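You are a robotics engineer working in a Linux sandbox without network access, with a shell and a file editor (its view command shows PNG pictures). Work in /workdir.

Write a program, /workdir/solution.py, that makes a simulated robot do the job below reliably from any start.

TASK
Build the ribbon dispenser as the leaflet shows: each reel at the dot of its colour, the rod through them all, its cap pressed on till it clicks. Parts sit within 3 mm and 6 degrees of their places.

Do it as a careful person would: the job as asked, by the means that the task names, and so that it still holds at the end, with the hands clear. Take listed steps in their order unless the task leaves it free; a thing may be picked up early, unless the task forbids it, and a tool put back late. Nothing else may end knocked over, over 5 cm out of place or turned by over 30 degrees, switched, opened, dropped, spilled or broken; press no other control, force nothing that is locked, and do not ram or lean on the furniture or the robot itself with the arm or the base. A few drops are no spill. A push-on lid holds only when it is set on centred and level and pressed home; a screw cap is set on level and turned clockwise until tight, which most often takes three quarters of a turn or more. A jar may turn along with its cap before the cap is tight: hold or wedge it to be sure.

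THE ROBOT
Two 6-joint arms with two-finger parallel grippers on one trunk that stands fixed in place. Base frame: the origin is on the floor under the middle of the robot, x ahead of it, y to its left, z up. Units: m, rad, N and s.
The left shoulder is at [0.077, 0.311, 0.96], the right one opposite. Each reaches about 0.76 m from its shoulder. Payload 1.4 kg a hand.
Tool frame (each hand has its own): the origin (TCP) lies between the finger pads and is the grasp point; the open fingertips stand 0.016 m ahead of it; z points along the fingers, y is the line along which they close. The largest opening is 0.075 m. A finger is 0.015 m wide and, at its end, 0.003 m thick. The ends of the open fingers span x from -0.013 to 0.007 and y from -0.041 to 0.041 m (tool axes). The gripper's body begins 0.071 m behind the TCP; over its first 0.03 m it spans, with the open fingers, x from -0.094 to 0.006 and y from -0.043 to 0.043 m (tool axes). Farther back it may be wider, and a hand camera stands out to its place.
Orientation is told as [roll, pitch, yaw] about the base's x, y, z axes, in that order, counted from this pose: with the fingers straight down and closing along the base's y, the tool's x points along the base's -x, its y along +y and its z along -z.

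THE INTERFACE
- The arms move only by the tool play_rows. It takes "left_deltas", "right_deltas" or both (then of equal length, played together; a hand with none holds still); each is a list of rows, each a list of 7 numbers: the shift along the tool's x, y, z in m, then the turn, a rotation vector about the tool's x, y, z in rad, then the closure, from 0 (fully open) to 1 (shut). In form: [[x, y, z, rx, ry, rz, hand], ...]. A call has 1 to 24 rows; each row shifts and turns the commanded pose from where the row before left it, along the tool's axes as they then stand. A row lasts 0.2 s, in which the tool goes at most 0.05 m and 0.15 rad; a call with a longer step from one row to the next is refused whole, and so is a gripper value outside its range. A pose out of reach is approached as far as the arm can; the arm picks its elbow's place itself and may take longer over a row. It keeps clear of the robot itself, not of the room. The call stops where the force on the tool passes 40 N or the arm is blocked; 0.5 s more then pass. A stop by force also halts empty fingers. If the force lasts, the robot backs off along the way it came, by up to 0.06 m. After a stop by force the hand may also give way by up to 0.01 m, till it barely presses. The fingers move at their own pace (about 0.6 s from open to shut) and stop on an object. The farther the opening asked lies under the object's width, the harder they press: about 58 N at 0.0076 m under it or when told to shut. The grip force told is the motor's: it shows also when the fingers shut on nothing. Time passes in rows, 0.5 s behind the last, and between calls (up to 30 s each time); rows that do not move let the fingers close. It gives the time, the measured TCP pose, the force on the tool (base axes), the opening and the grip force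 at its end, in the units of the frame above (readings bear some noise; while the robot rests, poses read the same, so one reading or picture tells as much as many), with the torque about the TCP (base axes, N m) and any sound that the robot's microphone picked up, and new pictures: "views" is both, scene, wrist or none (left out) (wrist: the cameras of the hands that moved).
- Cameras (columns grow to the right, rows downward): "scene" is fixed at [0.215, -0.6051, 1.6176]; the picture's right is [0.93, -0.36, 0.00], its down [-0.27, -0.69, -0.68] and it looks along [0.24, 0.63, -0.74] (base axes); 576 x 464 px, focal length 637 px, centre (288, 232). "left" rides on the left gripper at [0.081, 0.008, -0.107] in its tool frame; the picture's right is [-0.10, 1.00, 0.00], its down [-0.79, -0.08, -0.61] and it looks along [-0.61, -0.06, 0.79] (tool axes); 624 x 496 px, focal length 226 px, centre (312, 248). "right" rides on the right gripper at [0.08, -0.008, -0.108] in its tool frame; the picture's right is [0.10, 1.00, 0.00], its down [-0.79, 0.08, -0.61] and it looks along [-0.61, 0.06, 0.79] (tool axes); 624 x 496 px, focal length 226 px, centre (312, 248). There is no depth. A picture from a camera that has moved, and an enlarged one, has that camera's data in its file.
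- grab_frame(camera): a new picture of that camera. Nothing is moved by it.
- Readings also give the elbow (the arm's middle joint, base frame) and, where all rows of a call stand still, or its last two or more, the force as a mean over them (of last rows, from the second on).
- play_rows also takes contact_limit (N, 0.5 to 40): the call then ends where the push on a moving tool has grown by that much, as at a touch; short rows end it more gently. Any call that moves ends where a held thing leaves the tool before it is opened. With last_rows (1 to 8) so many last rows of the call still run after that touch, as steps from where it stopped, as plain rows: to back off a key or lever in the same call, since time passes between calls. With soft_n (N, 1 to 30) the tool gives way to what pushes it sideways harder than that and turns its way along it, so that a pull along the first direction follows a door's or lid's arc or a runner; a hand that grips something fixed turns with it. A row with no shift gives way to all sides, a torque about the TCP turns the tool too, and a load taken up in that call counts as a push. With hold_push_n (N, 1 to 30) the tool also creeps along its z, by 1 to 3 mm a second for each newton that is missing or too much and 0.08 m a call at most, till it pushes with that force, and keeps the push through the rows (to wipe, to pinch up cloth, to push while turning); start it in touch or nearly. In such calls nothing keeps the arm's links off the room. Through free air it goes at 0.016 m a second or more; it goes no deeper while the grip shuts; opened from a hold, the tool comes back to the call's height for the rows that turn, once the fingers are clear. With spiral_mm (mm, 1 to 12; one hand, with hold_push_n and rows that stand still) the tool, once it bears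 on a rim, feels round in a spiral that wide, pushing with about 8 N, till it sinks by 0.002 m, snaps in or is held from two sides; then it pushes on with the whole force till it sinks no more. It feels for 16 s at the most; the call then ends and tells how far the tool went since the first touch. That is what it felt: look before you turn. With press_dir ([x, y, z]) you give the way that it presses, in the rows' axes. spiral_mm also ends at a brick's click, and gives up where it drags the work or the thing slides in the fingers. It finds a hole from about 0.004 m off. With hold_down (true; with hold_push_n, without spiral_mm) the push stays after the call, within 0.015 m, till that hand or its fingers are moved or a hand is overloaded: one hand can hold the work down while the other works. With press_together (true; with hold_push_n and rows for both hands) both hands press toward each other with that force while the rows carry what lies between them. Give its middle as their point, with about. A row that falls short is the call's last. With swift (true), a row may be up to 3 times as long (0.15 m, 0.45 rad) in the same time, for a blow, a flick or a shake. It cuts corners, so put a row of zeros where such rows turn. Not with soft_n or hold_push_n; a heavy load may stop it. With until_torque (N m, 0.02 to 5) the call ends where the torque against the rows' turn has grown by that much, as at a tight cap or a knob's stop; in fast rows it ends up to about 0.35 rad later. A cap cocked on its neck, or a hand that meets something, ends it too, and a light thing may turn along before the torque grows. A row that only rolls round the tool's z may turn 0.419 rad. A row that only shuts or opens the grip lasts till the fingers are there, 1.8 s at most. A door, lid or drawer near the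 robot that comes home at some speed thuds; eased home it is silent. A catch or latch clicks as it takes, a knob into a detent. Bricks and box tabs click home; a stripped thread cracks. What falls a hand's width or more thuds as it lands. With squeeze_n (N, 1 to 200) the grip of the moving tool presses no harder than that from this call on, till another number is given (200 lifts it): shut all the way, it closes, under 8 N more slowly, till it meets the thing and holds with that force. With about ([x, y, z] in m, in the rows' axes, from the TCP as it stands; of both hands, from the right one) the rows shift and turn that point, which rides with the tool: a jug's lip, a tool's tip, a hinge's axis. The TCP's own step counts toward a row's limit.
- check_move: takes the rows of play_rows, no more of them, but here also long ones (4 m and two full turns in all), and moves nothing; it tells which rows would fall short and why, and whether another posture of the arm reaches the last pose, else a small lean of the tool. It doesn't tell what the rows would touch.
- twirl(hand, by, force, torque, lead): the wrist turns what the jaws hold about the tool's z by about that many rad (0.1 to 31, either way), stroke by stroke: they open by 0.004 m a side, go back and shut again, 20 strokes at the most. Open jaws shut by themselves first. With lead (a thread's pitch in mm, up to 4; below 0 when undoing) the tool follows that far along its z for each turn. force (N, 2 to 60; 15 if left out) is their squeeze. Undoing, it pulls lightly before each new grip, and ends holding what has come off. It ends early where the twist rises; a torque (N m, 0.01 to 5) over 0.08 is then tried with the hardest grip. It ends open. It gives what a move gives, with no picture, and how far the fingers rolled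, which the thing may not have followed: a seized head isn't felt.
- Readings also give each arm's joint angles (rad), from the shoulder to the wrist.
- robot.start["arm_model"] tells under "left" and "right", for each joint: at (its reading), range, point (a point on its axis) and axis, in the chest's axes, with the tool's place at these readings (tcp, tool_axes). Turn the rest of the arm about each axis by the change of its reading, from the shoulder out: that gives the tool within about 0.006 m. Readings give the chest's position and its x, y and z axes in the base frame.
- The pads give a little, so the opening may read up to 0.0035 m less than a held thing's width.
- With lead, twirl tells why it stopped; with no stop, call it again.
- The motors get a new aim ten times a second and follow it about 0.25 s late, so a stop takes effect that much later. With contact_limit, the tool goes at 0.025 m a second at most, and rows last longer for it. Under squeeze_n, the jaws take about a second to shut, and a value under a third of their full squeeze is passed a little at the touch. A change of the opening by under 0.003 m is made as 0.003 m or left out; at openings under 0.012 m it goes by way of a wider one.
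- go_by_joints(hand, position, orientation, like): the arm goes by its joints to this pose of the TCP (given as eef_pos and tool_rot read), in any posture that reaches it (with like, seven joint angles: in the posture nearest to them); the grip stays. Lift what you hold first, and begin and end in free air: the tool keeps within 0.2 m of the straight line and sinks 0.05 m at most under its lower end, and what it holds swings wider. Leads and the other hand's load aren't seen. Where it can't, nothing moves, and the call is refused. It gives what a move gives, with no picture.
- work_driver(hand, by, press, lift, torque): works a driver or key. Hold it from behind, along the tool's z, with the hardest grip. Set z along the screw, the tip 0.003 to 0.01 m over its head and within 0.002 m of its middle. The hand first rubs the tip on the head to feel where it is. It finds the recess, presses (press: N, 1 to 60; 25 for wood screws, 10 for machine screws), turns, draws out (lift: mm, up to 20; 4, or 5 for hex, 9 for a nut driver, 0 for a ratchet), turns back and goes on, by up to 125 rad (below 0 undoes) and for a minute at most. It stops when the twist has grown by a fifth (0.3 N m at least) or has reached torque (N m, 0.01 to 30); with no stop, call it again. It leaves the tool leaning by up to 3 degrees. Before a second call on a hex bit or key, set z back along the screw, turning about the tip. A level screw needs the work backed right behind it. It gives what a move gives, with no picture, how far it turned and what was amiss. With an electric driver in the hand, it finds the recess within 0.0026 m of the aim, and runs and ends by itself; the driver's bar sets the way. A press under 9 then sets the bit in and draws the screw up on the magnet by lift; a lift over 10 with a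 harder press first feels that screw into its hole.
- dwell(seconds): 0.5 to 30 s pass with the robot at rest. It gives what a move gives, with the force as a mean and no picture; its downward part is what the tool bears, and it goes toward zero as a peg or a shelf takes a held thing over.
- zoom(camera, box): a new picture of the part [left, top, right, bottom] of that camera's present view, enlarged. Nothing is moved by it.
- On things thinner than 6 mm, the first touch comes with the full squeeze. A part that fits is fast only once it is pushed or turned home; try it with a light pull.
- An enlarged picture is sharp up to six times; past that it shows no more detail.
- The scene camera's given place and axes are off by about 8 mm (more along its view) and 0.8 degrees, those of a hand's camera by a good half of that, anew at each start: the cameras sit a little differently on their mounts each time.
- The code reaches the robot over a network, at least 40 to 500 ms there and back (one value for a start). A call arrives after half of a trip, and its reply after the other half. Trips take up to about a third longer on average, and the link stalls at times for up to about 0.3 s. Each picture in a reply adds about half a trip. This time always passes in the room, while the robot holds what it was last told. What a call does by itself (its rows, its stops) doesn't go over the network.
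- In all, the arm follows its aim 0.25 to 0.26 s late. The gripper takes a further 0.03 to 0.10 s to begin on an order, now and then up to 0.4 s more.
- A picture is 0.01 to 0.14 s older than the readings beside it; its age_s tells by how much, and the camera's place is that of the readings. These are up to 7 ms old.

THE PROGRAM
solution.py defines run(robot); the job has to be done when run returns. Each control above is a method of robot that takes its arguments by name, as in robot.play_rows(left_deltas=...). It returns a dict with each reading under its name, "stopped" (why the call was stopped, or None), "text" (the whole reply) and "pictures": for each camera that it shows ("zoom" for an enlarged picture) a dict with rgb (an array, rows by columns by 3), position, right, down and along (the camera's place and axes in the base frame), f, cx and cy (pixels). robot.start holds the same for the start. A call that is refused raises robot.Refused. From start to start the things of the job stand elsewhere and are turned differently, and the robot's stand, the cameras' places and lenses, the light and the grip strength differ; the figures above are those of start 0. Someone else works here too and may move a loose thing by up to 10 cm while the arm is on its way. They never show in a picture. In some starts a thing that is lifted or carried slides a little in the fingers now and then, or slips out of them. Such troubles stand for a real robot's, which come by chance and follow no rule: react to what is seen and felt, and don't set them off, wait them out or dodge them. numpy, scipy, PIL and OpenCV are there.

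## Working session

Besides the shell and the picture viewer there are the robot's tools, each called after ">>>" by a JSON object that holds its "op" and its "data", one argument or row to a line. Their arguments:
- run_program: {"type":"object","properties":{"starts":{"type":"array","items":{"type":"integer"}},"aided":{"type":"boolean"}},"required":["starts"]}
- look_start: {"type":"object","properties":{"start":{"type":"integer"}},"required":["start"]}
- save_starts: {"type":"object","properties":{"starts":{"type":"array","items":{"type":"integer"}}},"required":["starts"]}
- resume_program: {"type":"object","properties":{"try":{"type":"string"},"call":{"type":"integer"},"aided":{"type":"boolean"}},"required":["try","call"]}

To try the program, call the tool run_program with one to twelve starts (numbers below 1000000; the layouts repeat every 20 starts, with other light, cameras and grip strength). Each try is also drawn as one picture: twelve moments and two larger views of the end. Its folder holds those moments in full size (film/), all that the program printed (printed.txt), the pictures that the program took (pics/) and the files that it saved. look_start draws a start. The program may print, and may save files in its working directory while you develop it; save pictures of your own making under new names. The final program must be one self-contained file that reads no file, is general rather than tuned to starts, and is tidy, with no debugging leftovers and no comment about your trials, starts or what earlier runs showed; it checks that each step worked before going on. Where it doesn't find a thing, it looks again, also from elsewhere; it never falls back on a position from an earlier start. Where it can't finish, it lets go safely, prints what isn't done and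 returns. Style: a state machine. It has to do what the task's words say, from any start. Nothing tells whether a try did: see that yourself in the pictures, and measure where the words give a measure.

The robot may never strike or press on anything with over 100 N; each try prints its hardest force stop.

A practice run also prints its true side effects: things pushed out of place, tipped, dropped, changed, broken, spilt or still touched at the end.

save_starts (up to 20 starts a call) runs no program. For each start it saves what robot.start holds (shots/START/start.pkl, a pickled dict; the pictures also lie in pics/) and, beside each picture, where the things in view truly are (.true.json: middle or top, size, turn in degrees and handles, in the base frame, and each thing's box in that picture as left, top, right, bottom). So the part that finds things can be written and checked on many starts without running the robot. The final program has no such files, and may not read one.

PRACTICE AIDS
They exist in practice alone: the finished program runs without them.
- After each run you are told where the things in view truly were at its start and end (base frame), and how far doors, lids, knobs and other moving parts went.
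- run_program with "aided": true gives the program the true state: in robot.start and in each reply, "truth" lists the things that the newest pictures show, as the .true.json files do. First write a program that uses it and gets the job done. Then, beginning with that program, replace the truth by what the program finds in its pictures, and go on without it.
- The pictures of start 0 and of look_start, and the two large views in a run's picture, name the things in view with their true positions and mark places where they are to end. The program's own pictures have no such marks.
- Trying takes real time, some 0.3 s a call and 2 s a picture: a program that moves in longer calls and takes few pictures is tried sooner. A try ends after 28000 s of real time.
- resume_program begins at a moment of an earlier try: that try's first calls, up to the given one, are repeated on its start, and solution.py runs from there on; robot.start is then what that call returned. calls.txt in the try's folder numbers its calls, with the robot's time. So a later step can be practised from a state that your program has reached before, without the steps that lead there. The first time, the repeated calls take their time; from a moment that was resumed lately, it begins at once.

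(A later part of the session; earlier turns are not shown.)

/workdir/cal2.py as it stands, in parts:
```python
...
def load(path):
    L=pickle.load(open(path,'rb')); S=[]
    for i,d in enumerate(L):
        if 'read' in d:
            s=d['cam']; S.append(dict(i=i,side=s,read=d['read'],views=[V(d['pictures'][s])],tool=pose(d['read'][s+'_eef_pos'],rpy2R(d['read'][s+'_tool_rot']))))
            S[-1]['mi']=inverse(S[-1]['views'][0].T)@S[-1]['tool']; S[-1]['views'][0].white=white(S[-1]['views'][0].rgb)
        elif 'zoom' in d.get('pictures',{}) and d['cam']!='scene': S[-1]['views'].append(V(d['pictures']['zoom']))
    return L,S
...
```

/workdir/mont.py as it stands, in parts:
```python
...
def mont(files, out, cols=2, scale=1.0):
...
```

```bash
cd /workdir && cat src/a_geom.py src/b_shape.py src/c_parts.py
```

```text
"""Builds the ribbon dispenser: cradle, end boards, dividers, reels, rod and cap."""

import collections
import functools
import itertools

import cv2
import numpy as np
from scipy.spatial import ConvexHull
from scipy.spatial.transform import Rotation

X, Y, Z = np.eye(3)

# Kinds of edge: plain; seen only on the outline; too fine and repetitive for a wide search.
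SHARP, ROUND, FINE = range(3)


# ---------------------------------------------------------------- poses

def rotation(vector):
    return Rotation.from_rotvec(vector).as_matrix()


def rotation_vector(matrix):
    return Rotation.from_matrix(matrix).as_rotvec()


def pose(position=(0, 0, 0), axes=np.eye(3)):
    result = np.eye(4)
    result[:3, :3], result[:3, 3] = axes, position
    return result


def inverse(frame):
    return pose(-frame[:3, :3].T @ frame[:3, 3], frame[:3, :3].T)


def place(frame, points):
    return np.asarray(points) @ frame[:3, :3].T + frame[:3, 3]


def shifted(frame, shift):
    return pose(frame[:3, 3] + shift, frame[:3, :3])


def nudged(frame, step):
    """The frame shifted by step[:3] and turned about its origin by step[3:], in outer axes."""
    return pose(frame[:3, 3] + step[:3], rotation(step[3:]) @ frame[:3, :3])


def difference(frame, start):
    """The step that nudges start to frame."""
    return np.r_[frame[:3, 3] - start[:3, 3], rotation_vector(frame[:3, :3] @ start[:3, :3].T)]


def upright(x, y, z, yaw=0.0):
    return pose((x, y, z), rotation(Z * yaw))


def heading(frame):
    """How far the frame's y axis is turned about the vertical."""
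    return np.arctan2(-frame[0, 1], frame[1, 1])


def wrapped(angle):
    return (angle + np.pi) % (2 * np.pi) - np.pi


def unit(vectors):
    return vectors / (np.linalg.norm(vectors, axis=-1, keepdims=True) + 1e-12)


# ---------------------------------------------------------------- shapes

class Shape:
    """Convex solids, which hide what lies behind them, and points along the edges."""

    def __init__(self, colour):
        self.colour = colour
        self.solids, self.corners = [], []
        self.points, self.tangents = np.zeros((0, 3)), np.zeros((0, 3))
        self.sides = np.zeros((0, 2, 3))
        self.kinds = np.zeros(0, int)

    def edge(self, start, end, sides, spacing=0.003, kind=SHARP):
        """An edge between two faces, given by their normals."""
        start, end = np.asarray(start, float), np.asarray(end, float)
        count = max(1, round(np.linalg.norm(end - start) / spacing))
        share = (np.arange(count)[:, None] + 0.5) / count
        self.points = np.r_[self.points, start + share * (end - start)]
        self.tangents = np.r_[self.tangents, [unit(end - start)] * count]
        self.sides = np.r_[self.sides, [sides] * count]
        self.kinds = np.r_[self.kinds, [kind] * count]

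    def circle(self, centre, normal, radius, count=16):
        """The rim of a dot or a hole on a face."""
        first = unit(np.cross(normal, X if abs(normal[0]) < 0.9 else Y))
        second = np.cross(normal, first)
        for angle in np.arange(count) * 2 * np.pi / count:
            spoke = first * np.cos(angle) + second * np.sin(angle)
            point, along = centre + radius * spoke, np.cross(normal, spoke) * 1e-4
            self.edge(point - along, point + along, (normal, normal))

    def hull(self, corners):
        corners = np.asarray(corners, float)
        self.solids.append(np.unique(ConvexHull(corners).equations.round(7), axis=0))
        self.corners.append(corners)

    def box(self, *spans):
        self.hull(list(itertools.product(*spans)))

    def prism(self, outline, low, high, spacing=0.003, kind=SHARP, solid=True, taper=1.0):
        """A convex outline in (x, z), given anticlockwise, drawn out along y.

        The end at low is scaled by taper."""
        ring = np.array([(x, 0, z) for x, z in outline])
        lower, upper = ring * taper + low * Y, ring + high * Y
        normals = unit(np.cross(upper - lower, np.roll(ring, -1, 0) - ring))
        if solid:
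            self.hull(np.r_[lower, upper])
        for k in range(len(ring)):
            self.edge(lower[k - 1], lower[k], (normals[k - 1], -Y), spacing, kind)
            self.edge(upper[k - 1], upper[k], (normals[k - 1], Y), spacing, kind)
            smooth = normals[k - 1] @ normals[k] > 0.8
            self.edge(lower[k], upper[k], (normals[k - 1], normals[k]), spacing,
                      ROUND if smooth else kind)


def round_outline(radius, count=24):
    angles = np.arange(count) * 2 * np.pi / count
    return radius * np.c_[np.cos(angles), np.sin(angles)]


def hidden(points, eye, bodies):
    """Which points lie behind one of the bodies, each a (shape, pose), as seen from the eye."""
    result = np.zeros(len(points), bool)
    ends = points + unit(eye - points) * 0.0012
    for shape, frame in bodies:
        back = inverse(frame)
        start = place(back, eye)
        rays = place(back, ends) - start
        for planes in shape.solids:
            height = planes[:, :3] @ start + planes[:, 3] + 0.00005
            rate = rays @ planes[:, :3].T
            reach = -height / np.where(np.abs(rate) < 1e-12, 1e-12, rate)
            enter = np.where(rate <= -1e-12, reach, 0).max(1)
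            leave = np.where(rate > -1e-12, reach, 1).min(1)
            result |= np.maximum(enter, 0) < np.minimum(leave, 1)
    return result


# ---------------------------------------------------------------- the parts of the kit
# Every part has its y axis along the rod and its origin on the rod's line, except the cradle,
# whose origin is under its middle. In the cradle, y points to the red end and -x to the dots.

TABLE = 0.74
REEL_COLOURS = ("red", "orange", "yellow", "green", "blue", "purple")
CRADLE_HALF_LENGTH, CRADLE_HALF_WIDTH = 0.1215, 0.042
WALL_TOP, FLOOR_TOP = 0.028, 0.012
PITCH = 0.0344
BOARD_SLOT = 0.1047
HOLE_HEIGHT = 0.027
BOARD_HEIGHT, BOARD_THICKNESS = 0.066, 0.009
DIVIDER_HEIGHT, DIVIDER_THICKNESS = 0.054, 0.006
REEL_RADIUS, REEL_WIDTH = 0.0245, 0.024
ROD_HALF_LENGTH, ROD_RADIUS, ROD_REST_HEIGHT = 0.127, 0.004, 0.016
HEAD_LENGTH, HEAD_RADIUS = 0.018, 0.010
CAP_LENGTH, CAP_RADIUS = 0.020, 0.009


def bay(index):
    return (2.5 - index) * PITCH


def cradle_shape():
    shape = Shape("brown")
    length, width, top = CRADLE_HALF_LENGTH, CRADLE_HALF_WIDTH - 0.0001, WALL_TOP - 0.0004
    inner_length, inner_width = length - 0.0117, 0.0295
    shape.prism([(-width, 0.0003), (width, 0.0003), (width, top), (-width, top)],
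                -length, length, 0.004, solid=False)
    shape.box((-width, width), (-length, length), (0, FLOOR_TOP))
    for side in (-1, 1):
        shape.box((side * inner_width, side * width), (-length, length), (0, top))
        shape.box((-width, width), (side * inner_length, side * length), (0, top))
        shape.edge((side * inner_width, -inner_length, top), (side * inner_width, inner_length, top),
                   (Z, -side * X), 0.006, FINE)
        shape.edge((-inner_width, side * inner_length, top), (inner_width, side * inner_length, top),
                   (Z, -side * Y), 0.004, FINE)
    block = [(0.0066, FLOOR_TOP), (0.031, FLOOR_TOP - 0.001), (0.031, top + 0.0003), (0.0224, top + 0.0003)]
    for y in map(bay, range(6)):
        shape.circle(np.array([-0.036, y, WALL_TOP + 0.0004]), Z, 0.005)
        shape.circle(np.array([-0.0425, y, 0.015]), -X, 0.008)
        for outline in (block, [(-x, z) for x, z in block[::-1]]):
            shape.prism(outline, y - 0.0138, y + 0.0138, 0.006, FINE)
    return shape


def plate_shape(colour, height, thickness, hole, corner=0.013):
    shape = Shape(colour)
    half, bottom, top = 0.029, -HOLE_HEIGHT, height - HOLE_HEIGHT
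    right = [(half - 0.0012, bottom), (half, bottom + 0.0012)]
    right += [(half - corner + corner * np.cos(a), top - corner + corner * np.sin(a))
              for a in np.linspace(0, np.pi / 2, 5)]
    shape.prism(right + [(-x, z) for x, z in right[::-1]], -thickness / 2, thickness / 2)
    for side in (-1, 1):
        shape.circle(side * Y * thickness / 2, side * Y, hole, 10)
    return shape


def reel_shape(colour):
    shape = Shape(colour)
    half = REEL_WIDTH / 2
    for side in (-1, 1):
        shape.prism(round_outline(REEL_RADIUS, 32), *sorted((side * half, side * (half - 0.0012))))
        shape.circle(side * Y * half, side * Y, 0.008)
    shape.prism(round_outline(REEL_RADIUS - 0.002, 32), -half + 0.0012, half - 0.0012, kind=ROUND)
    return shape


def rod_shape():
    """The head is at +y."""
    shape = Shape("brass")
    neck, cone = ROD_HALF_LENGTH - HEAD_LENGTH, -ROD_HALF_LENGTH + 0.006
    shape.prism(round_outline(ROD_RADIUS, 16), cone, neck, 0.004, ROUND)
    shape.prism(round_outline(ROD_RADIUS, 16), -ROD_HALF_LENGTH, cone, 0.0015, ROUND, taper=0.35)
    shape.prism(round_outline(HEAD_RADIUS, 20), neck, ROD_HALF_LENGTH, 0.002, ROUND)
    return shape


def cap_shape():
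    """The opening is at +y."""
    shape = Shape("black")
    shape.prism(round_outline(CAP_RADIUS, 20), -CAP_LENGTH / 2 + 0.002, CAP_LENGTH / 2, 0.002, ROUND)
    shape.prism(round_outline(CAP_RADIUS, 20), -CAP_LENGTH / 2, -CAP_LENGTH / 2 + 0.002, 0.002, ROUND,
                taper=0.78)
    return shape


def gripper_shape(opening, margin=0.002):
    """The fingers and the gripper's body in the tool frame, as a blind for the cameras."""
    shape = Shape("black")
    for side in (-1, 1):
        sections = [(0.016 + margin, -0.008, 0.003), (-0.008, -0.022, 0.007),
                    (-0.035, -0.048, 0.019), (-0.066, -0.094, 0.030)]
        for pair in zip(sections, sections[1:]):
            shape.hull([(x, side * (opening / 2 + y), z) for z, far, thick in pair
                        for x in (far - margin, 0.007 + margin) for y in (-margin / 2, thick + margin)])
    shape.box((-0.094, 0.010), (-0.055, 0.055), (-0.062, -0.14))
    return shape


def finger_outline(opening, g=dict(near=0.005, tip=0.0025, kz=-0.008, kink=0.007, base=0.022,
                                   f0=-0.005, f1=-0.013, f2=-0.04)):
    """The edges of the open fingers as their own camera sees them."""
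    shape = Shape("black")
    for side in (-1, 1):
        line = [(g['f2'], 0, -0.03), (g['f1'], 0, 0.004), (g['f0'], 0, 0.016), (g['near'], 0, 0.016),
                (g['near'], g['tip'], 0.016), (0.006, g['kink'], g['kz']), (0.006, g['base'], -0.04)]
        line = [(x, side * (opening / 2 + y), z) for x, y, z in line]
        for start, end in zip(line, line[1:]):
            shape.edge(start, end, (X, X), 0.0015)
    return shape
```

```bash
cd /workdir && cat src/d_vision.py dev.py kin.py lib0.py mont.py
```

```text
# ---------------------------------------------------------------- pictures

# Hue in degrees, saturation and brightness, each as (low, high), with the table taken as white.
COLOURS = {
    "brown": ((12, 29), (0.30, 1.0), (0.0, 0.68)),
    "tan": ((28, 42), (0.30, 0.85), (0.33, 1.3)),
    "brass": ((32, 52), (0.35, 1.0), (0.15, 1.3)),
    "red": ((-15, 11), (0.35, 1.0), (0.2, 1.5)),
    "orange": ((18, 33), (0.42, 1.0), (0.5, 1.5)),
    "yellow": ((42, 64), (0.35, 1.0), (0.3, 1.5)),
    "green": ((75, 135), (0.25, 1.0), (0.15, 1.5)),
    "blue": ((200, 240), (0.25, 1.0), (0.15, 1.5)),
    "purple": ((255, 310), (0.20, 1.0), (0.15, 1.5)),
    "black": ((-60, 360), (0.0, 0.45), (0.0, 0.33)),
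}
HAND_FOCAL = 226.0
DIRECTIONS = 12


def white_point(rgb):
    pixels = rgb.reshape(-1, 3)[::7].astype(np.float32) + 1
    light = pixels.mean(1)
    return np.median(pixels[light >= np.percentile(light, 60)], 0)


def picture_frame(picture):
    left, _, right = np.linalg.svd(np.c_[picture["right"], picture["down"], picture["along"]])
    return pose(picture["position"], left @ right)


class View:
    """A picture with the best known pose of its camera. Blinds ride with the camera."""

    def __init__(self, picture, frame, white=None, blinds=()):
        self.rgb = picture["rgb"]
        self.frame, self.blinds = frame, blinds
        self.focal = picture["f"]
        self.centre = np.array([picture["cx"], picture["cy"]]) - 0.5
        self.size = np.array(self.rgb.shape[1::-1])
        self.scale = max(1.0, self.focal / HAND_FOCAL) ** 0.6
        self.white = white_point(self.rgb) if white is None else white
        self.image = cv2.GaussianBlur(self.rgb.astype(np.float32), (0, 0), 0.7) / self.white
        self.colour_maps = {}

    def project(self, points):
        local = place(inverse(self.frame), points)
        return self.centre + self.focal * local[..., :2] / np.maximum(local[..., 2:], 1e-3)

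    def rays(self, pixels):
        local = np.c_[(pixels - self.centre) / self.focal, np.ones(len(pixels))]
        return local @ self.frame[:3, :3].T

    def inside(self, pixels, margin=4):
        return ((pixels > margin) & (pixels < self.size - 1 - margin)).all(-1)

    def sees(self, points, bodies=()):
        blinds = [(shape, self.frame @ frame) for shape, frame in self.blinds]
        result = self.inside(self.project(points))
        result[result] = ~hidden(points[result], self.frame[:3, 3], [*bodies, *blinds])
        return result

    def read(self, layer, pixels, *index):
        """The values of a map at the nearest pixels."""
        spots = np.clip(np.rint(pixels), 0, self.size - 1).astype(int)
        return layer[(*index, spots[..., 1], spots[..., 0])]

    def colour(self, name):
        """How well each pixel has this colour, from 0 to 1."""
        if name not in self.colour_maps:
            hsv = cv2.cvtColor(cv2.GaussianBlur(self.image, (0, 0), 0.6) + 0.01, cv2.COLOR_RGB2HSV)
            hsv[..., 0] = (hsv[..., 0] + 30) % 360 - 30
            result = 1.0
            for k, ((low, high), soft) in enumerate(zip(COLOURS[name], (5.0, 0.12, 0.12))):
                outside = np.maximum(low - hsv[..., k], hsv[..., k] - high)
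                result = result * np.clip(1 - outside / soft, 0, 1)
            self.colour_maps[name] = result
        return self.colour_maps[name]

    def edges(self):
        """For each direction, how clear an edge crosses it near each pixel, from 0 to 1."""
        image = np.sqrt(cv2.GaussianBlur(self.image, (0, 0), 0.6 * self.scale))
        across, down = (cv2.Sobel(image, -1, *order) * self.scale / 8 for order in ((1, 0), (0, 1)))
        layers = []
        for angle in np.arange(DIRECTIONS) * np.pi / DIRECTIONS:
            normal = np.linalg.norm(across * np.cos(angle) + down * np.sin(angle), axis=2)
            along = np.linalg.norm(down * np.cos(angle) - across * np.sin(angle), axis=2)
            strength = np.maximum(normal - along, 0).astype(np.float32)
            layers.append(cv2.GaussianBlur(strength / (strength + 0.03), (0, 0), 0.7 * self.scale))
        return np.array(layers)

    def edge_strength(self, pixels, normals):
        turn = np.arctan2(normals[..., 1], normals[..., 0]) / np.pi * DIRECTIONS
        return self.read(self.edges, pixels, np.rint(turn).astype(int) % DIRECTIONS)

    def nearest_edges(self, pixels, normals, radius):
        """How far along each normal the picture has an edge, and how strong it is."""
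        steps = np.arange(-radius - 1.5, radius + 1.51, 0.5)
        profile = 0
        for aside in (-self.scale, 0, self.scale):
            spots = (pixels + aside * normals[:, ::-1] * (1, -1))[:, None] + normals[:, None] * steps[:, None]
            profile = profile + cv2.remap(self.image, spots.astype(np.float32), None, cv2.INTER_CUBIC,
                                          borderMode=cv2.BORDER_REPLICATE) / 3
        slope = np.linalg.norm(profile[:, 2:] - profile[:, :-2], axis=2)
        before, middle, after, steps = slope[:, :-2], slope[:, 1:-1], slope[:, 2:], steps[2:-2]
        merit = np.minimum(middle, 0.2) * np.exp(-(steps / radius) ** 2)
        merit *= (middle >= before) & (middle > after)
        best = np.arange(len(pixels)), merit.argmax(1)
        bend = np.minimum(before[best] - 2 * middle[best] + after[best], -1e-6)
        offsets = steps[best[1]] + np.clip(0.25 * (before[best] - after[best]) / bend, -0.5, 0.5)
        return offsets, middle[best] * (merit[best] > 0)


# ---------------------------------------------------------------- fitting shapes to pictures

def facing(shape, frame, points, view):
    """Which edge points face the camera, and which of these lie on the outline."""
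    towards = unit(view.frame[:3, 3] - points) @ frame[:3, :3]
    front = (shape.sides * towards[..., None, :]).sum(-1)
    outline = (front[..., 0] > 0) != (front[..., 1] > 0)
    return np.where(shape.kinds == ROUND, outline, front.max(-1) > 0.02), outline


def edge_normals(shape, frame, points, view):
    """The pixels of the edge points, and the edges' outward normals in the picture."""
    pixels = view.project(points)
    along = unit(view.project(points + shape.tangents @ frame[:3, :3].T * 1e-4) - pixels)
    normals = along[..., ::-1] * (1, -1)
    outward = view.project(points + shape.sides.sum(1) @ frame[:3, :3].T * 1e-4) - pixels
    return pixels, normals * np.where((normals * outward).sum(-1, keepdims=True) < 0, -1, 1)


def visible_edges(shape, frame, view, others, fine=True):
    """Points, pixels, normals and outline flags of the edges that the view should show."""
    points = place(frame, shape.points)
    shown, outline = facing(shape, frame, points, view)
    shown &= fine | (shape.kinds != FINE)
    shown[shown] = view.sees(points[shown], [(shape, frame), *others])
    pixels, normals = edge_normals(shape, frame, points, view)
    return points[shown], pixels[shown], normals[shown], (outline & (shape.kinds != FINE))[shown]


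def pixel_rates(view, frame, points, normals):
    """How the pixels move along their normals when the frame is nudged."""
    local = place(inverse(view.frame), points)
    slope = np.c_[normals, -(normals * local[:, :2]).sum(1) / local[:, 2]] * view.focal / local[:, 2:]
    slope = slope @ view.frame[:3, :3].T
    return np.c_[slope, np.cross(points - frame[:3, 3], slope)]


def stiffness(frame, spread):
    """The weight of a guess with this spread of shifts and turns along its own axes."""
    axes = np.kron(np.eye(2), frame[:3, :3])
    return axes @ np.diag(np.asarray(spread, float) ** -2) @ axes.T


Sighting = collections.namedtuple("Sighting", "frame score count weight")


def refine(shape, frame, guess, spread, views, others, radii):
    """Pulls the shape's edges onto those of the pictures, within ever smaller radii."""
    prior = stiffness(guess, spread)
    for radius in radii:
        rows = []
        for view in views:
            points, pixels, normals, _ = visible_edges(shape, frame, view, others, radius < 2.6)
            if len(points):
                offsets, strengths = view.nearest_edges(pixels, normals, radius * view.scale)
                weights = np.clip(strengths / 0.1, 0, 1) * (strengths > 0.02) * min(0.5, 60 / len(points))
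                rates = pixel_rates(view, frame, points, normals)
                rows.append(np.c_[rates / view.scale, offsets / view.scale, weights])
        if not rows:
            return Sighting(frame, 0.0, 0, prior)
        rows = np.vstack(rows)
        rates, offsets, weights = rows[:, :6], rows[:, 6], rows[:, 7]
        step, drift = np.zeros(6), difference(frame, guess)
        for _ in range(5):
            trust = weights / (1 + ((offsets - rates @ step) / (0.3 * radius)) ** 2) / (0.3 * radius) ** 2
            weight = rates.T @ (rates * trust[:, None]) + prior
            step = np.linalg.solve(weight, rates.T @ (trust * offsets) - prior @ drift)
        frame = nudged(frame, step)
    hits = (np.abs(offsets - rates @ step) < 0.8) & (weights > 0)
    return Sighting(frame, hits.mean() * colour_share(shape, frame, views, others), len(hits), weight)


def colour_share(shape, frame, views, others):
    """How much of the shape shows its colour, where three quarters count as all."""
    values = []
    for view in views:
        _, pixels, normals, outline = visible_edges(shape, frame, view, others, False)
        inner = (pixels - normals * 2 * view.scale)[outline]
        values.append(view.read(view.colour(shape.colour), inner))
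    values = np.concatenate(values)
    return min(1.0, values.mean() / 0.75) if len(values) else 1.0


def likely_shifts(shape, frame, view, others, reach, count=3):
    """The poses, within reach (m) across the view, at which the outline matches best."""
    points, pixels, normals, outline = visible_edges(shape, frame, view, others, False)
    if len(points) < 8:
        return []
    every = slice(None, None, max(1, len(points) // 150))
    points, pixels, normals, outline = points[every], pixels[every], normals[every], outline[every]
    span = reach * view.focal / np.median(place(inverse(view.frame), points)[:, 2])
    stride = max(view.scale, span / 30)
    steps = np.arange(-np.ceil(span / stride), np.ceil(span / stride) + 1) * stride
    shifts = np.stack(np.meshgrid(steps, steps), -1)
    spots = pixels + shifts[:, :, None]
    merit = view.edge_strength(spots, normals).mean(-1)
    if outline.any():
        colour, step = view.colour(shape.colour), normals[outline] * 2 * view.scale
        merit += 0.4 * view.read(colour, spots[:, :, outline] - step).mean(-1)
        merit -= 0.15 * view.read(colour, spots[:, :, outline] + 1.5 * step).mean(-1)
    merit = merit.astype(np.float32)
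    peaks = np.argwhere(merit >= cv2.dilate(merit, np.ones((5, 5), np.uint8)))
    peaks = sorted(map(tuple, peaks), key=lambda peak: -merit[peak])[:count]
    return [(points, shifts[peak]) for peak in peaks if merit[peak] > 0.75 * merit.max()]


def locate(shape, guess, spread, views, others=(), reach=0.0):
    """Finds the shape near the guess. The first view is searched as far as reach (m)."""
    starts = [guess]
    for points, shift in likely_shifts(shape, guess, views[0], others, reach) if reach else []:
        rates = np.vstack([pixel_rates(views[0], guess, points, np.tile(axis, (len(points), 1)))
                           for axis in np.eye(2)]) / np.sqrt(len(points))
        wanted = np.repeat(shift, len(points)) / np.sqrt(len(points))
        starts.append(nudged(guess, np.linalg.solve(rates.T @ rates + stiffness(guess, spread) * 4,
                                                    rates.T @ wanted)))
    tries = [refine(shape, start, guess, spread, views[:1], others, (5, 4, 3, 2.5, 2)) for start in starts]
    best = max(tries, key=lambda sighting: sighting.score * min(1.0, sighting.count / 30))
    return refine(shape, best.frame, guess, spread, views, others, (3, 2, 1.5, 1.5, 1.2))

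import glob,pickle,sys,time
for f in sorted(glob.glob('/workdir/src/[a-y]_*.py')): exec(compile(open(f).read(),f,'exec'))
from mont import mont
np.set_printoptions(precision=2,suppress=True,linewidth=200)
def overlay(v,bodies,others=(),k=2,crop=None):
    im=cv2.resize(v.rgb[...,::-1],None,fx=k,fy=k,interpolation=cv2.INTER_CUBIC)
    for j,(sh,T) in enumerate(bodies):
        for p in visible_edges(sh,T,v,[b for i,b in enumerate(bodies) if i!=j]+list(others))[1]: cv2.circle(im,tuple(np.round((p+0.5)*k-0.5).astype(int)),1,[(0,255,0),(255,0,255),(255,255,0)][j%3],-1)
    return im if crop is None else im[crop[1]*k:crop[3]*k,crop[0]*k:crop[2]*k]
def rpy2R(r): return Rotation.from_euler('xyz',r).as_matrix()@np.diag([-1.,1,-1])
import numpy as np
from scipy.spatial.transform import Rotation as Rot
def rv(v): return Rot.from_rotvec(v).as_matrix()
def lg(R): return Rot.from_matrix(R).as_rotvec()
IDX=[0,1,3,4,5,6]
class Kin:
    def __init__(s,m,chest):
        s.at=np.array(m['at'])[IDX]; s.pt=np.array(m['point'])[IDX]+chest; a=np.array(m['axis'])[IDX]; s.ax=a/np.linalg.norm(a,axis=1)[:,None]
        s.rng=np.array(m['range'])[IDX]; s.tcp=np.array(m['tcp'])+chest
        U,_,V=np.linalg.svd(np.array(m['tool_axes']).T); s.R=U@V
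    def fk(s,q,jac=False):
        R=np.eye(3); t=np.zeros(3); P=[];A=[]
        for i in range(6):
            p=R@s.pt[i]+t; a=R@s.ax[i]; P.append(p);A.append(a)
            Q=rv(a*(q[i]-s.at[i])); R=Q@R; t=Q@(t-p)+p
        p=R@s.tcp+t; Rt=R@s.R
        if jac: return p,Rt,np.array([np.r_[np.cross(a,p-c),a] for a,c in zip(A,P)]).T
        return p,Rt
    def ik(s,p,R,q0,clip=False):
        q=np.array(q0,float)
        for _ in range(60):
            pp,RR,J=s.fk(q,True); e=np.r_[p-pp,lg(R@RR.T)]
            if np.linalg.norm(e)<1e-7: break
            d=np.linalg.solve(J.T@J+1e-6*np.eye(6),J.T@e); q+=d*min(1,0.3/np.abs(d).max())
            if clip: q=np.clip(q,s.rng[:,0],s.rng[:,1])
        return q,np.linalg.norm(e)
import numpy as np, pickle, time
from scipy.spatial.transform import Rotation as Rot
R0=np.diag([-1.,1,-1])
def rpy2R(r): return Rot.from_euler('xyz',r).as_matrix()@R0
def R2rpy(R): return Rot.from_matrix(R@R0).as_euler('xyz')
def rv(v): return Rot.from_rotvec(v).as_matrix()
def lg(R): return Rot.from_matrix(R).as_rotvec()
LOG=[]
def keep(tag,r,**kw):
    d={k:v for k,v in r.items() if k!='text'}; d['tag']=tag; d.update(kw); LOG.append(d)
def dump(): pickle.dump(LOG,open('log.pkl','wb'))
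class Arm:
    def __init__(s,robot,side):
        s.robot=robot; s.side=side; s.take(robot.start); s.cp=s.p.copy(); s.cR=s.R.copy(); s.grip=0.
    def take(s,r):
        s.p=np.array(r[s.side+'_eef_pos']); s.R=rpy2R(r[s.side+'_tool_rot']); s.q=np.array(r[s.side+'_joint angles']); s.F=np.array(r[s.side+'_wrist_force']); s.w=r[s.side+'_grip_width']; s.r=r
    def rows(s,p,R,step=0.04,turn=0.13,n=None):
        d=p-s.cp; w=lg(s.cR.T@R)
        n=n or max(1,int(np.ceil(max(np.linalg.norm(d)/step,np.linalg.norm(w)/turn))))
        rows=[]; Rc=s.cR
        for i in range(n):
            rows.append([*map(float,Rc.T@d/n),*map(float,w/n),s.grip]); Rc=Rc@rv(w/n)
        s.cp=np.array(p,float); s.cR=R
        return rows
    def play(s,rows,tag='',**kw):
        while rows:
            r=s.robot.play_rows(**{s.side+'_deltas':rows[:24]},**kw); rows=rows[24:]; s.take(r)
            keep(tag,r,side=s.side,cp=s.cp.copy(),cR=s.cR.copy())
            print(s.side[0],tag,'t',r['t'],'p',s.p,'err mm',np.round((s.p-s.cp)*1e3,1),'deg',np.round(np.degrees(lg(s.R@s.cR.T)),2),'F',s.F,'w',s.w,r['stopped'] or '')
        return r
    def go(s,p,rpy=None,step=0.04,n=None,tag='',hold=0,**kw):
        R=s.cR if rpy is None else rpy2R(rpy)
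        return s.play(s.rows(np.array(p,float),R,step,n=n)+[[0,0,0,0,0,0,s.grip]]*hold,tag,**kw)
    def close(s,g,**kw):
        s.grip=g; return s.play([[0,0,0,0,0,0,g]],'grip',**kw)
def snap(robot,cam,box=None,tag=''):
    r=robot.zoom(camera=cam,box=[float(b) for b in box]) if box is not None else robot.grab_frame(camera=cam)
    keep(tag or cam,r,cam=cam); return r
import sys, cv2, numpy as np
def mont(files, out, cols=2, scale=1.0):
    ims=[cv2.imread(f) if isinstance(f,str) else f for f in files]
    if scale!=1: ims=[cv2.resize(i,None,fx=scale,fy=scale,interpolation=cv2.INTER_AREA if scale<1 else cv2.INTER_CUBIC) for i in ims]
    h=max(i.shape[0] for i in ims); w=max(i.shape[1] for i in ims)
    rows=(len(ims)+cols-1)//cols
    M=np.zeros((rows*h,cols*w,3),np.uint8)
    for k,i in enumerate(ims):
        M[k//cols*h:k//cols*h+i.shape[0],k%cols*w:k%cols*w+i.shape[1]]=i
    cv2.imwrite(out,M)
if __name__=='__main__':
    mont(sys.argv[4:],sys.argv[1],int(sys.argv[2]),float(sys.argv[3]))
```

```bash
cd /workdir && cat cal8.py cal4.py e3.py; ls runs/006_start10 runs/006_start10/pics | head -40; cat shots/10/pics/*left*.true.json | head -c 3000
```

```text
from dev import *
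G=dict(near=0.005, tip=0.0025, kz=-0.008, kink=0.007, base=0.022,f0=-0.005, f1=-0.013, f2=-0.04)
Vs=[]
for st in range(20):
    d=pickle.load(open(f'shots/{st}/start.pkl','rb'))
    for s in('left','right'):
        p=d['pictures'][s]; tool=pose(d[s+'_eef_pos'],rpy2R(d[s+'_tool_rot'])); Vs.append(View(p,inverse(tool)@picture_frame(p)))
from scipy.optimize import least_squares
for it in range(3):
    sh=finger_outline(0.075,G); S=[locate(sh,pose(),[.005]*3+[.004]*3,[v],reach=0.012) for v in Vs]
    D=np.array([difference(s.frame,pose()) for s in S])*1e3; sc=np.array([s.score for s in S]); print(sc.round(2)); good=sc>np.percentile(sc,25); print(D[good].mean(0),D[good].std(0))
    line=lambda g:[(g['f2'], 0, -0.03), (g['f1'], 0, 0.004), (g['f0'], 0, 0.016), (g['near'], 0, 0.016),(g['near'], g['tip'], 0.016), (0.006, g['kink'], g['kz']), (0.006, g['base'], -0.04)]
    sh_=np.linspace(0.12,0.88,7)[:,None]
    def pts(g):
        P=[];T=[]
        for sg in(-1,1):
            l=np.array([(x,sg*(0.0375+y),z) for x,y,z in line(g)])
            for a,b in zip(l,l[1:]): P.append(a+sh_*(b-a)); T.append([unit(b-a)]*7)
        return np.vstack(P),np.vstack(T)
    keys=list(G); U=[(v,s.frame) for v,s,g in zip(Vs,S,good) if g]
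    for r in(4,2.5,1.5):
        P,T=pts(G); rows=[]; dP=[(pts({**G,k:G[k]+1e-6})[0]-P)/1e-6 for k in keys]
        for a,(v,F) in enumerate(U):
            Pw=place(F,P); uv=v.project(Pw); t=unit(v.project(Pw+T@F[:3,:3].T*1e-4)-uv); n=t[:,::-1]*(1,-1); off,g=v.nearest_edges(uv,n,r)
            J=pixel_rates(v,F,Pw,n); A=np.zeros((len(P),len(keys)+3*len(U))); A[:,len(keys)+3*a:len(keys)+3*a+3]=J[:,:3]
            for j in range(len(keys)): A[:,j]=(J[:,:3]*dP[j]).sum(1)
            rows.append(np.c_[A,off,np.clip(g/0.15,0,1)])
        M=np.vstack(rows); A,b,W=M[:,:-2],M[:,-2],M[:,-1]; x=np.zeros(A.shape[1]); x0=np.r_[np.zeros(len(keys)),np.concatenate([F[:3,3] for v,F in U])]; Pr=np.r_[np.full(len(keys),1/.005**2),np.full(3*len(U),1/.003**2)]
        for _ in range(6):
            w=W/(1+((b-A@x)/(0.3*r))**2); x=np.linalg.solve(A.T@(A*w[:,None])+np.diag(Pr),A.T@(w*b)-Pr*x0)
        for j,k in enumerate(keys): G[k]+=x[j]
        U=[(v,shifted(F,x[len(keys)+3*a:len(keys)+3*a+3])) for a,(v,F) in enumerate(U)]
    print({k:round(v*1e3,1) for k,v in G.items()})
sh=finger_outline(0.075,G)
mont([overlay(v,[(sh,F)],k=3,crop=(170,185,460,320)) for v,F in U[:4]],'v/a.png',2)
from cal1 import *
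from kin import Kin,IDX
am,S=pickle.load(open('v/S2.pkl','rb')); C=upright(0.406,0.005,0.74,np.radians(8))
K={s:Kin(am[s],np.array([0,0,0.96])) for s in am}
def frames(k,q):
    R=np.eye(3); t=np.zeros(3); P=[];A=[]
    for i in range(6):
        p=R@k.pt[i]+t; a=R@k.ax[i]; P.append(p);A.append(a); Q=rotation(a*(q[i]-k.at[i])); R=Q@R; t=Q@(t-p)+p
    return np.array(P),np.array(A),pose(R@k.tcp+t,R@k.R)
def grav(k,q):
    P,A,T=frames(k,q); ms=[(1.2,(P[1]+P[2])/2,1),(1.0,(P[2]+P[3])/2,2),(0.4,P[4],3),(0.4,P[5],4),(0.7,place(T,[-0.04,0,-0.1]),5)]
    return np.array([sum(np.cross(c-P[j],-9.81*m*Z)@A[j] for m,c,l in ms if l>=j) for j in range(6)])
for s in S:
    k=K[s['side']]; s['qq']=k.ik(s['tool'][:3,3],s['tool'][:3,:3],np.array(s['read'][s['side']+'_joint angles'])[IDX])[0]; s['g']=grav(k,s['qq'])
print(np.array([s['g'] for s in S]).mean(0),np.array([s['g'] for s in S]).std(0))
def res(x,mode,raw=False):
    out=[]; Cn=nudged(C,np.r_[x[0],x[1],0,0,0,x[2]])@inverse(C)
    for s in S:
        o=3+(0 if s['side']=='left' else 24); y=x[o:o+24]
        q=s['qq']+y[:6]+(y[12:18]*s['g'] if 'g' in mode else 0)
        T=frames(K[s['side']],q)[2]@inverse(s['mi'])@pose(y[6:9],rotation(y[9:12]))
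        if 'b' in mode: T=nudged(pose((.06,.3 if s['side']=='left' else -.3,.92)),y[18:24])@inverse(pose((.06,.3 if s['side']=='left' else -.3,.92)))@T
        d=difference(Cn@s['T']@s['mi'],T@s['mi']); out.append(np.r_[d[:3]*1e3,np.degrees(d[3:])])
    if raw: return np.array(out)
    pr=np.r_[.0004,.0004,.006,np.tile(np.r_[[.05]*6,[.003]*3,[.006]*3,[.02]*6,[.002]*3,[.005]*3],2)]
    return np.r_[(np.array(out)/[.5,.5,.5,.2,.2,.2]).ravel(),x/pr]
for mode in('','g','gb'):
    r=least_squares(res,np.zeros(51),args=(mode,),x_scale=1e-3,loss='soft_l1'); x=r.x; e=res(x,mode,True)
    print(mode,'rms L',e[:19].std(0),'R',e[19:].std(0),x[:3]*1e3)
    for o in(3,27): print('  off deg',np.degrees(x[o:o+6]),'mount',x[o+6:o+9]*1e3,np.degrees(x[o+9:o+12]),'c mrad/Nm',x[o+12:o+18]*1e3,x[o+18:o+24]*1e3)
    if mode=='g': print(np.c_[[s['i'] for s in S],e])
def run(robot):
    L=Arm(robot,'left'); Rr=Arm(robot,'right'); keep('start',robot.start)
    r=Rr.go([0.27,-0.45,0.98],[0,0,0])
    def look(A,p,rpy,zooms=()):
        A.go([p[0],p[1],max(p[2],A.cp[2],0.85)],rpy); A.go(p,rpy,hold=2)
        r=snap(robot,A.side); LOG[-1]['read']={k:v for k,v in A.r.items() if k!='pictures'}
        c=r['pictures'][A.side]
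        for P,h in zooms:
            d=np.array(P)-c['position']; z=d@c['along']; u=c['cx']+c['f']*(d@c['right'])/z; v=c['cy']+c['f']*(d@c['down'])/z
            u=np.clip(u,h,624-h); v=np.clip(v,h*.795,496-h*.795)
            snap(robot,A.side,[u-h,v-h*.795,u+h,v+h*.795])
    L.go([0.35,0.0,0.9],[0,0,0]); L.go([0.40,0.0,0.9],[0,0,0])
    print(robot.check_move(left_deltas=[[-0.012,0,0,0,0,0,0]])['text'])
    print(robot.check_move(left_deltas=[[-0.06,0,0,0,0,0,0]])['text'])
    C=[0.406,0.005,0.76]
    look(L,[0.44,0.06,0.82],[0,-0.1,0.1],[([0.40,0.08,0.76],90),([0.40,0.0,0.76],90)])
    look(L,[0.40,0.06,0.81],[0,-0.5,0.1],[([0.40,0.08,0.76],90),([0.40,0.0,0.76],90)])
    look(L,[0.38,-0.03,0.81],[0,-0.7,0.0],[([0.40,-0.06,0.76],90)])
    look(L,[0.40,0.08,0.82],[-0.2,-0.1,-1.4],[([0.40,0.1,0.76],90),([0.40,0.04,0.76],90)])
    look(L,[0.38,0.10,0.83],[0,-0.6,-1.4],[([0.40,0.1,0.76],90)])
    rng=np.random.default_rng(0)
    for i in range(14):
        look(L,[rng.uniform(0.34,0.44),rng.uniform(0.0,0.14),rng.uniform(0.83,0.92)],[rng.uniform(-.25,.25),rng.uniform(-.6,-.15),rng.uniform(-1.0,0.5)])
    look(L,[0.42,0.12,0.83],[0,-0.3,0.6],[([0.44,0.19,0.77],70),([0.35,0.19,0.765],70)])
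    look(L,[0.30,0.16,0.83],[0,0,-0.6],[([0.255,0.11,0.756],70),([0.255,0.19,0.765],70)])
    L.go([0.3,0.2,0.95],[0,0,0]); L.go([0.27,0.45,0.98],[0,0,0])
    for i in range(14):
        look(Rr,[rng.uniform(0.34,0.44),-rng.uniform(0.0,0.14),rng.uniform(0.83,0.92)],[rng.uniform(-.25,.25),rng.uniform(-.6,-.15),-rng.uniform(-1.0,0.5)])
    look(Rr,[0.44,-0.24,0.85],[0,-0.1,-0.6],[([0.44,-0.28,0.75],52),([0.35,-0.275,0.765],60)])
    look(Rr,[0.30,-0.12,0.83],[0,0,-0.3],[([0.255,-0.11,0.756],52),([0.255,-0.19,0.765],70)])
    Rr.go([0.3,-0.2,0.95],[0,0,0]); Rr.go([0.27,-0.45,0.98],[0,0,0])
    r=snap(robot,'scene'); c=r['pictures']['scene']
    for P in ([0.44,-0.28,0.75],[0.44,-0.19,0.77],[0.35,-0.22,0.77],[0.255,-0.11,0.756],[0.255,0.11,0.756],[0.44,0.19,0.77],[0.35,0.314,0.765],[0.40,0.1,0.76]):
        d=np.array(P)-c['position']; z=d@c['along']; u=c['cx']+c['f']*(d@c['right'])/z; v=c['cy']+c['f']*(d@c['down'])/z
        snap(robot,'scene',[u-48,v-38,u+48,v+38])
    dump()
runs/006_start10:
calls.txt
film
film.png
log.pkl
pics
printed.txt
solution.py

runs/006_start10/pics:
000_left.json
000_left.png
000_right.json
000_right.png
000_scene.json
000_scene.png
009_left.json
009_left.png
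010_zoom.json
010_zoom.png
011_zoom.json
011_zoom.png
015_left.json
015_left.png
016_zoom.json
016_zoom.png
017_zoom.json
017_zoom.png
020_left.json
020_left.png
022_zoom.json
022_zoom.png
026_left.json
026_left.png
027_zoom.json
027_zoom.png
028_zoom.json
028_zoom.png
031_left.json
031_left.png
{"time_s": 0.0, "things": [{"name": "dispenser cradle", "centre": [0.406, 0.005, 0.755], "size": [0.243, 0.084, 0.03], "yaw": -82.0, "tilt": 0, "foot_top_z": [0.74, 0.77], "box": [179, 202, 326, 265]}, {"name": "end board", "centre": [0.44, 0.19, 0.773], "size": [0.009, 0.058, 0.066], "yaw": -90.0, "tilt": 0, "foot_top_z": [0.74, 0.806], "box": [352, 232, 365, 275]}, {"name": "end board", "centre": [0.44, -0.19, 0.773], "size": [0.009, 0.058, 0.066], "yaw": -90.0, "tilt": 0, "foot_top_z": [0.74, 0.806], "box": [134, 243, 170, 287]}, {"name": "divider", "centre": [0.255, -0.19, 0.767], "size": [0.006, 0.058, 0.054], "yaw": -90.0, "tilt": 0, "foot_top_z": [0.74, 0.794], "box": [69, 135, 122, 184]}, {"name": "divider", "centre": [0.255, -0.245, 0.767], "size": [0.006, 0.058, 0.054], "yaw": -90.0, "tilt": 0, "foot_top_z": [0.74, 0.794], "box": [26, 137, 86, 186]}, {"name": "divider", "centre": [0.255, -0.3, 0.767], "size": [0.006, 0.058, 0.054], "yaw": -90.0, "tilt": 0, "foot_top_z": [0.74, 0.794], "box": [0, 139, 47, 188]}, {"name": "divider", "centre": [0.35, -0.22, 0.767], "size": [0.006, 0.058, 0.054], "yaw": -90.0, "tilt": 0, "foot_top_z": [0.74, 0.794], "box": [90, 199, 132, 242]}, {"name": "divider", "centre": [0.35, -0.275, 0.767], "size": [0.006, 0.058, 0.054], "yaw": -90.0, "tilt": 0, "foot_top_z": [0.74, 0.794], "box": [54, 201, 99, 244]}, {"name": "red satin reel", "centre": [0.35, 0.252, 0.765], "size": [0.049, 0.049, 0.024], "yaw": 180.0, "tilt": 90, "foot_top_z": [0.74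, 0.789], "box": [386, 189, 412, 220]}, {"name": "orange satin reel", "centre": [0.255, 0.19, 0.765], "size": [0.049, 0.049, 0.024], "yaw": 180.0, "tilt": 90, "foot_top_z": [0.74, 0.789], "box": [354, 124, 380, 164]}, {"name": "yellow satin reel", "centre": [0.35, 0.314, 0.765], "size": [0.049, 0.049, 0.024], "yaw": 180.0, "tilt": 90, "foot_top_z": [0.74, 0.789], "box": [421, 187, 453, 218]}, {"name": "green satin reel", "centre": [0.255, 0.314, 0.765], "size": [0.049, 0.049, 0.024], "yaw": 180.0, "tilt": 90, "foot_top_z": [0.74, 0.789], "box": [435, 119, 475, 159]}, {"name": "blue satin reel", "centre": [0.35, 0.19, 0.765], "size": [0.049, 0.049, 0.024], "yaw": 180.0, "tilt": 90, "foot_top_z": [0.74, 0.789], "box": [351, 191, 372, 222]}, {"name": "purple satin reel", "centre": [0.255, 0.252, 0.765], "size": [0.049, 0.049, 0.024], "yaw": 180.0, "tilt": 90, "foot_top_z": [0.74, 0.789], "box": [395, 121, 427, 161]}, {"name": "reel rod", "centre": [0.255, 0.005, 0.756], "size": [0.02, 0.02, 0.254], "yaw": -90.0, "tilt": 90, "foot_top_z": [0.746, 0.766], "box": [149, 138, 324, 158]}, {"name": "rod cap", "centre": [0.44, -0.28, 0.749], "size": [0.018, 0.018, 0.02], "yaw": 90.0, "tilt": 90, "foot_top_z": [0.74, 0.758], "box": [104, 255, 122, 266]}]}
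```

View /workdir/start0/pics/000_scene.png

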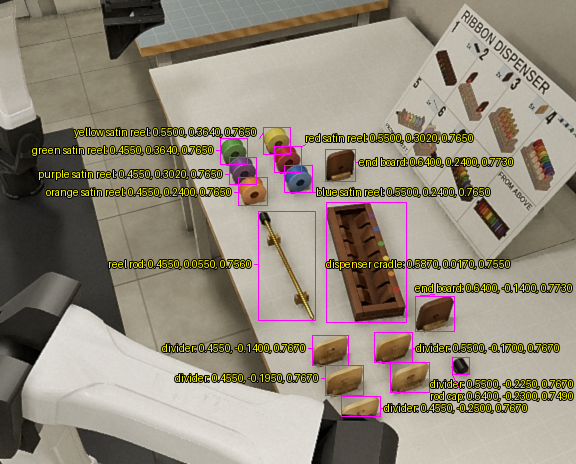

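```bash
cd /workdir && cat > t5.py <<'E'
import json,glob,pickle
for st in range(20):
    T={}
    for f in glob.glob(f'shots/{st}/pics/*.true.json'):
        for t in json.load(open(f))['things']: T.setdefault(t['name'],t)
    c=T.get('dispenser cradle'); r=T.get('reel rod')
    print(st,r and r['centre'][:2], c and (c['centre'][:2], round((c['yaw']+90+180)%360-180)), sorted(set(T)-{'dispenser cradle','reel rod','end board','divider','rod cap'}-{k for k in T if 'satin' in k}))
E
python3 t5.py
cat > t6.py <<'E'
from dev import *
L=pickle.load(open('runs/006_start10/log.pkl','rb'))
ims=[]
for i in (72,73,77,78,126,127,131,132):
    ims.append(L[i]['pictures']['zoom']['rgb'][...,::-1].copy())
mont(ims,'v/a.png',3)
ims=[L[i]['pictures']['zoom']['rgb'][...,::-1].copy() for i in range(136,144)]
mont(ims,'v/b.png',3)
E
python3 t6.py
```

```text
0 [0.455, 0.055] ([0.587, 0.017], 168) []
1 [0.355, 0.055] ([0.526, 0.102], 104) []
2 [0.255, 0.055] ([0.431, 0.014], 48) []
3 [0.355, 0.055] ([0.531, 0.042], 145) []
4 [0.255, 0.055] ([0.391, 0.021], 167) []
5 [0.355, 0.055] ([0.515, 0.045], -55) []
6 [0.305, 0.055] ([0.473, -0.021], 104) []
7 [0.355, 0.005] ([0.513, -0.006], 69) []
8 [0.255, 0.005] ([0.416, 0.002], 177) []
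9 [0.255, 0.055] ([0.463, 0.055], -164) []
10 [0.255, 0.005] ([0.406, 0.005], 8) []
11 [0.305, 0.055] ([0.49, 0.012], -178) []
12 [0.305, 0.055] ([0.476, 0.028], -138) []
13 [0.305, 0.005] ([0.476, 0.019], -35) []
14 [0.305, 0.005] ([0.444, -0.009], 153) []
15 [0.355, 0.055] ([0.5, 0.059], 46) []
16 [0.355, 0.055] ([0.484, 0.017], -12) []
17 [0.305, 0.005] ([0.467, 0.018], 152) []
18 [0.255, 0.005] ([0.41, 0.098], -99) []
19 [0.355, 0.005] ([0.577, -0.008], 10) []
```

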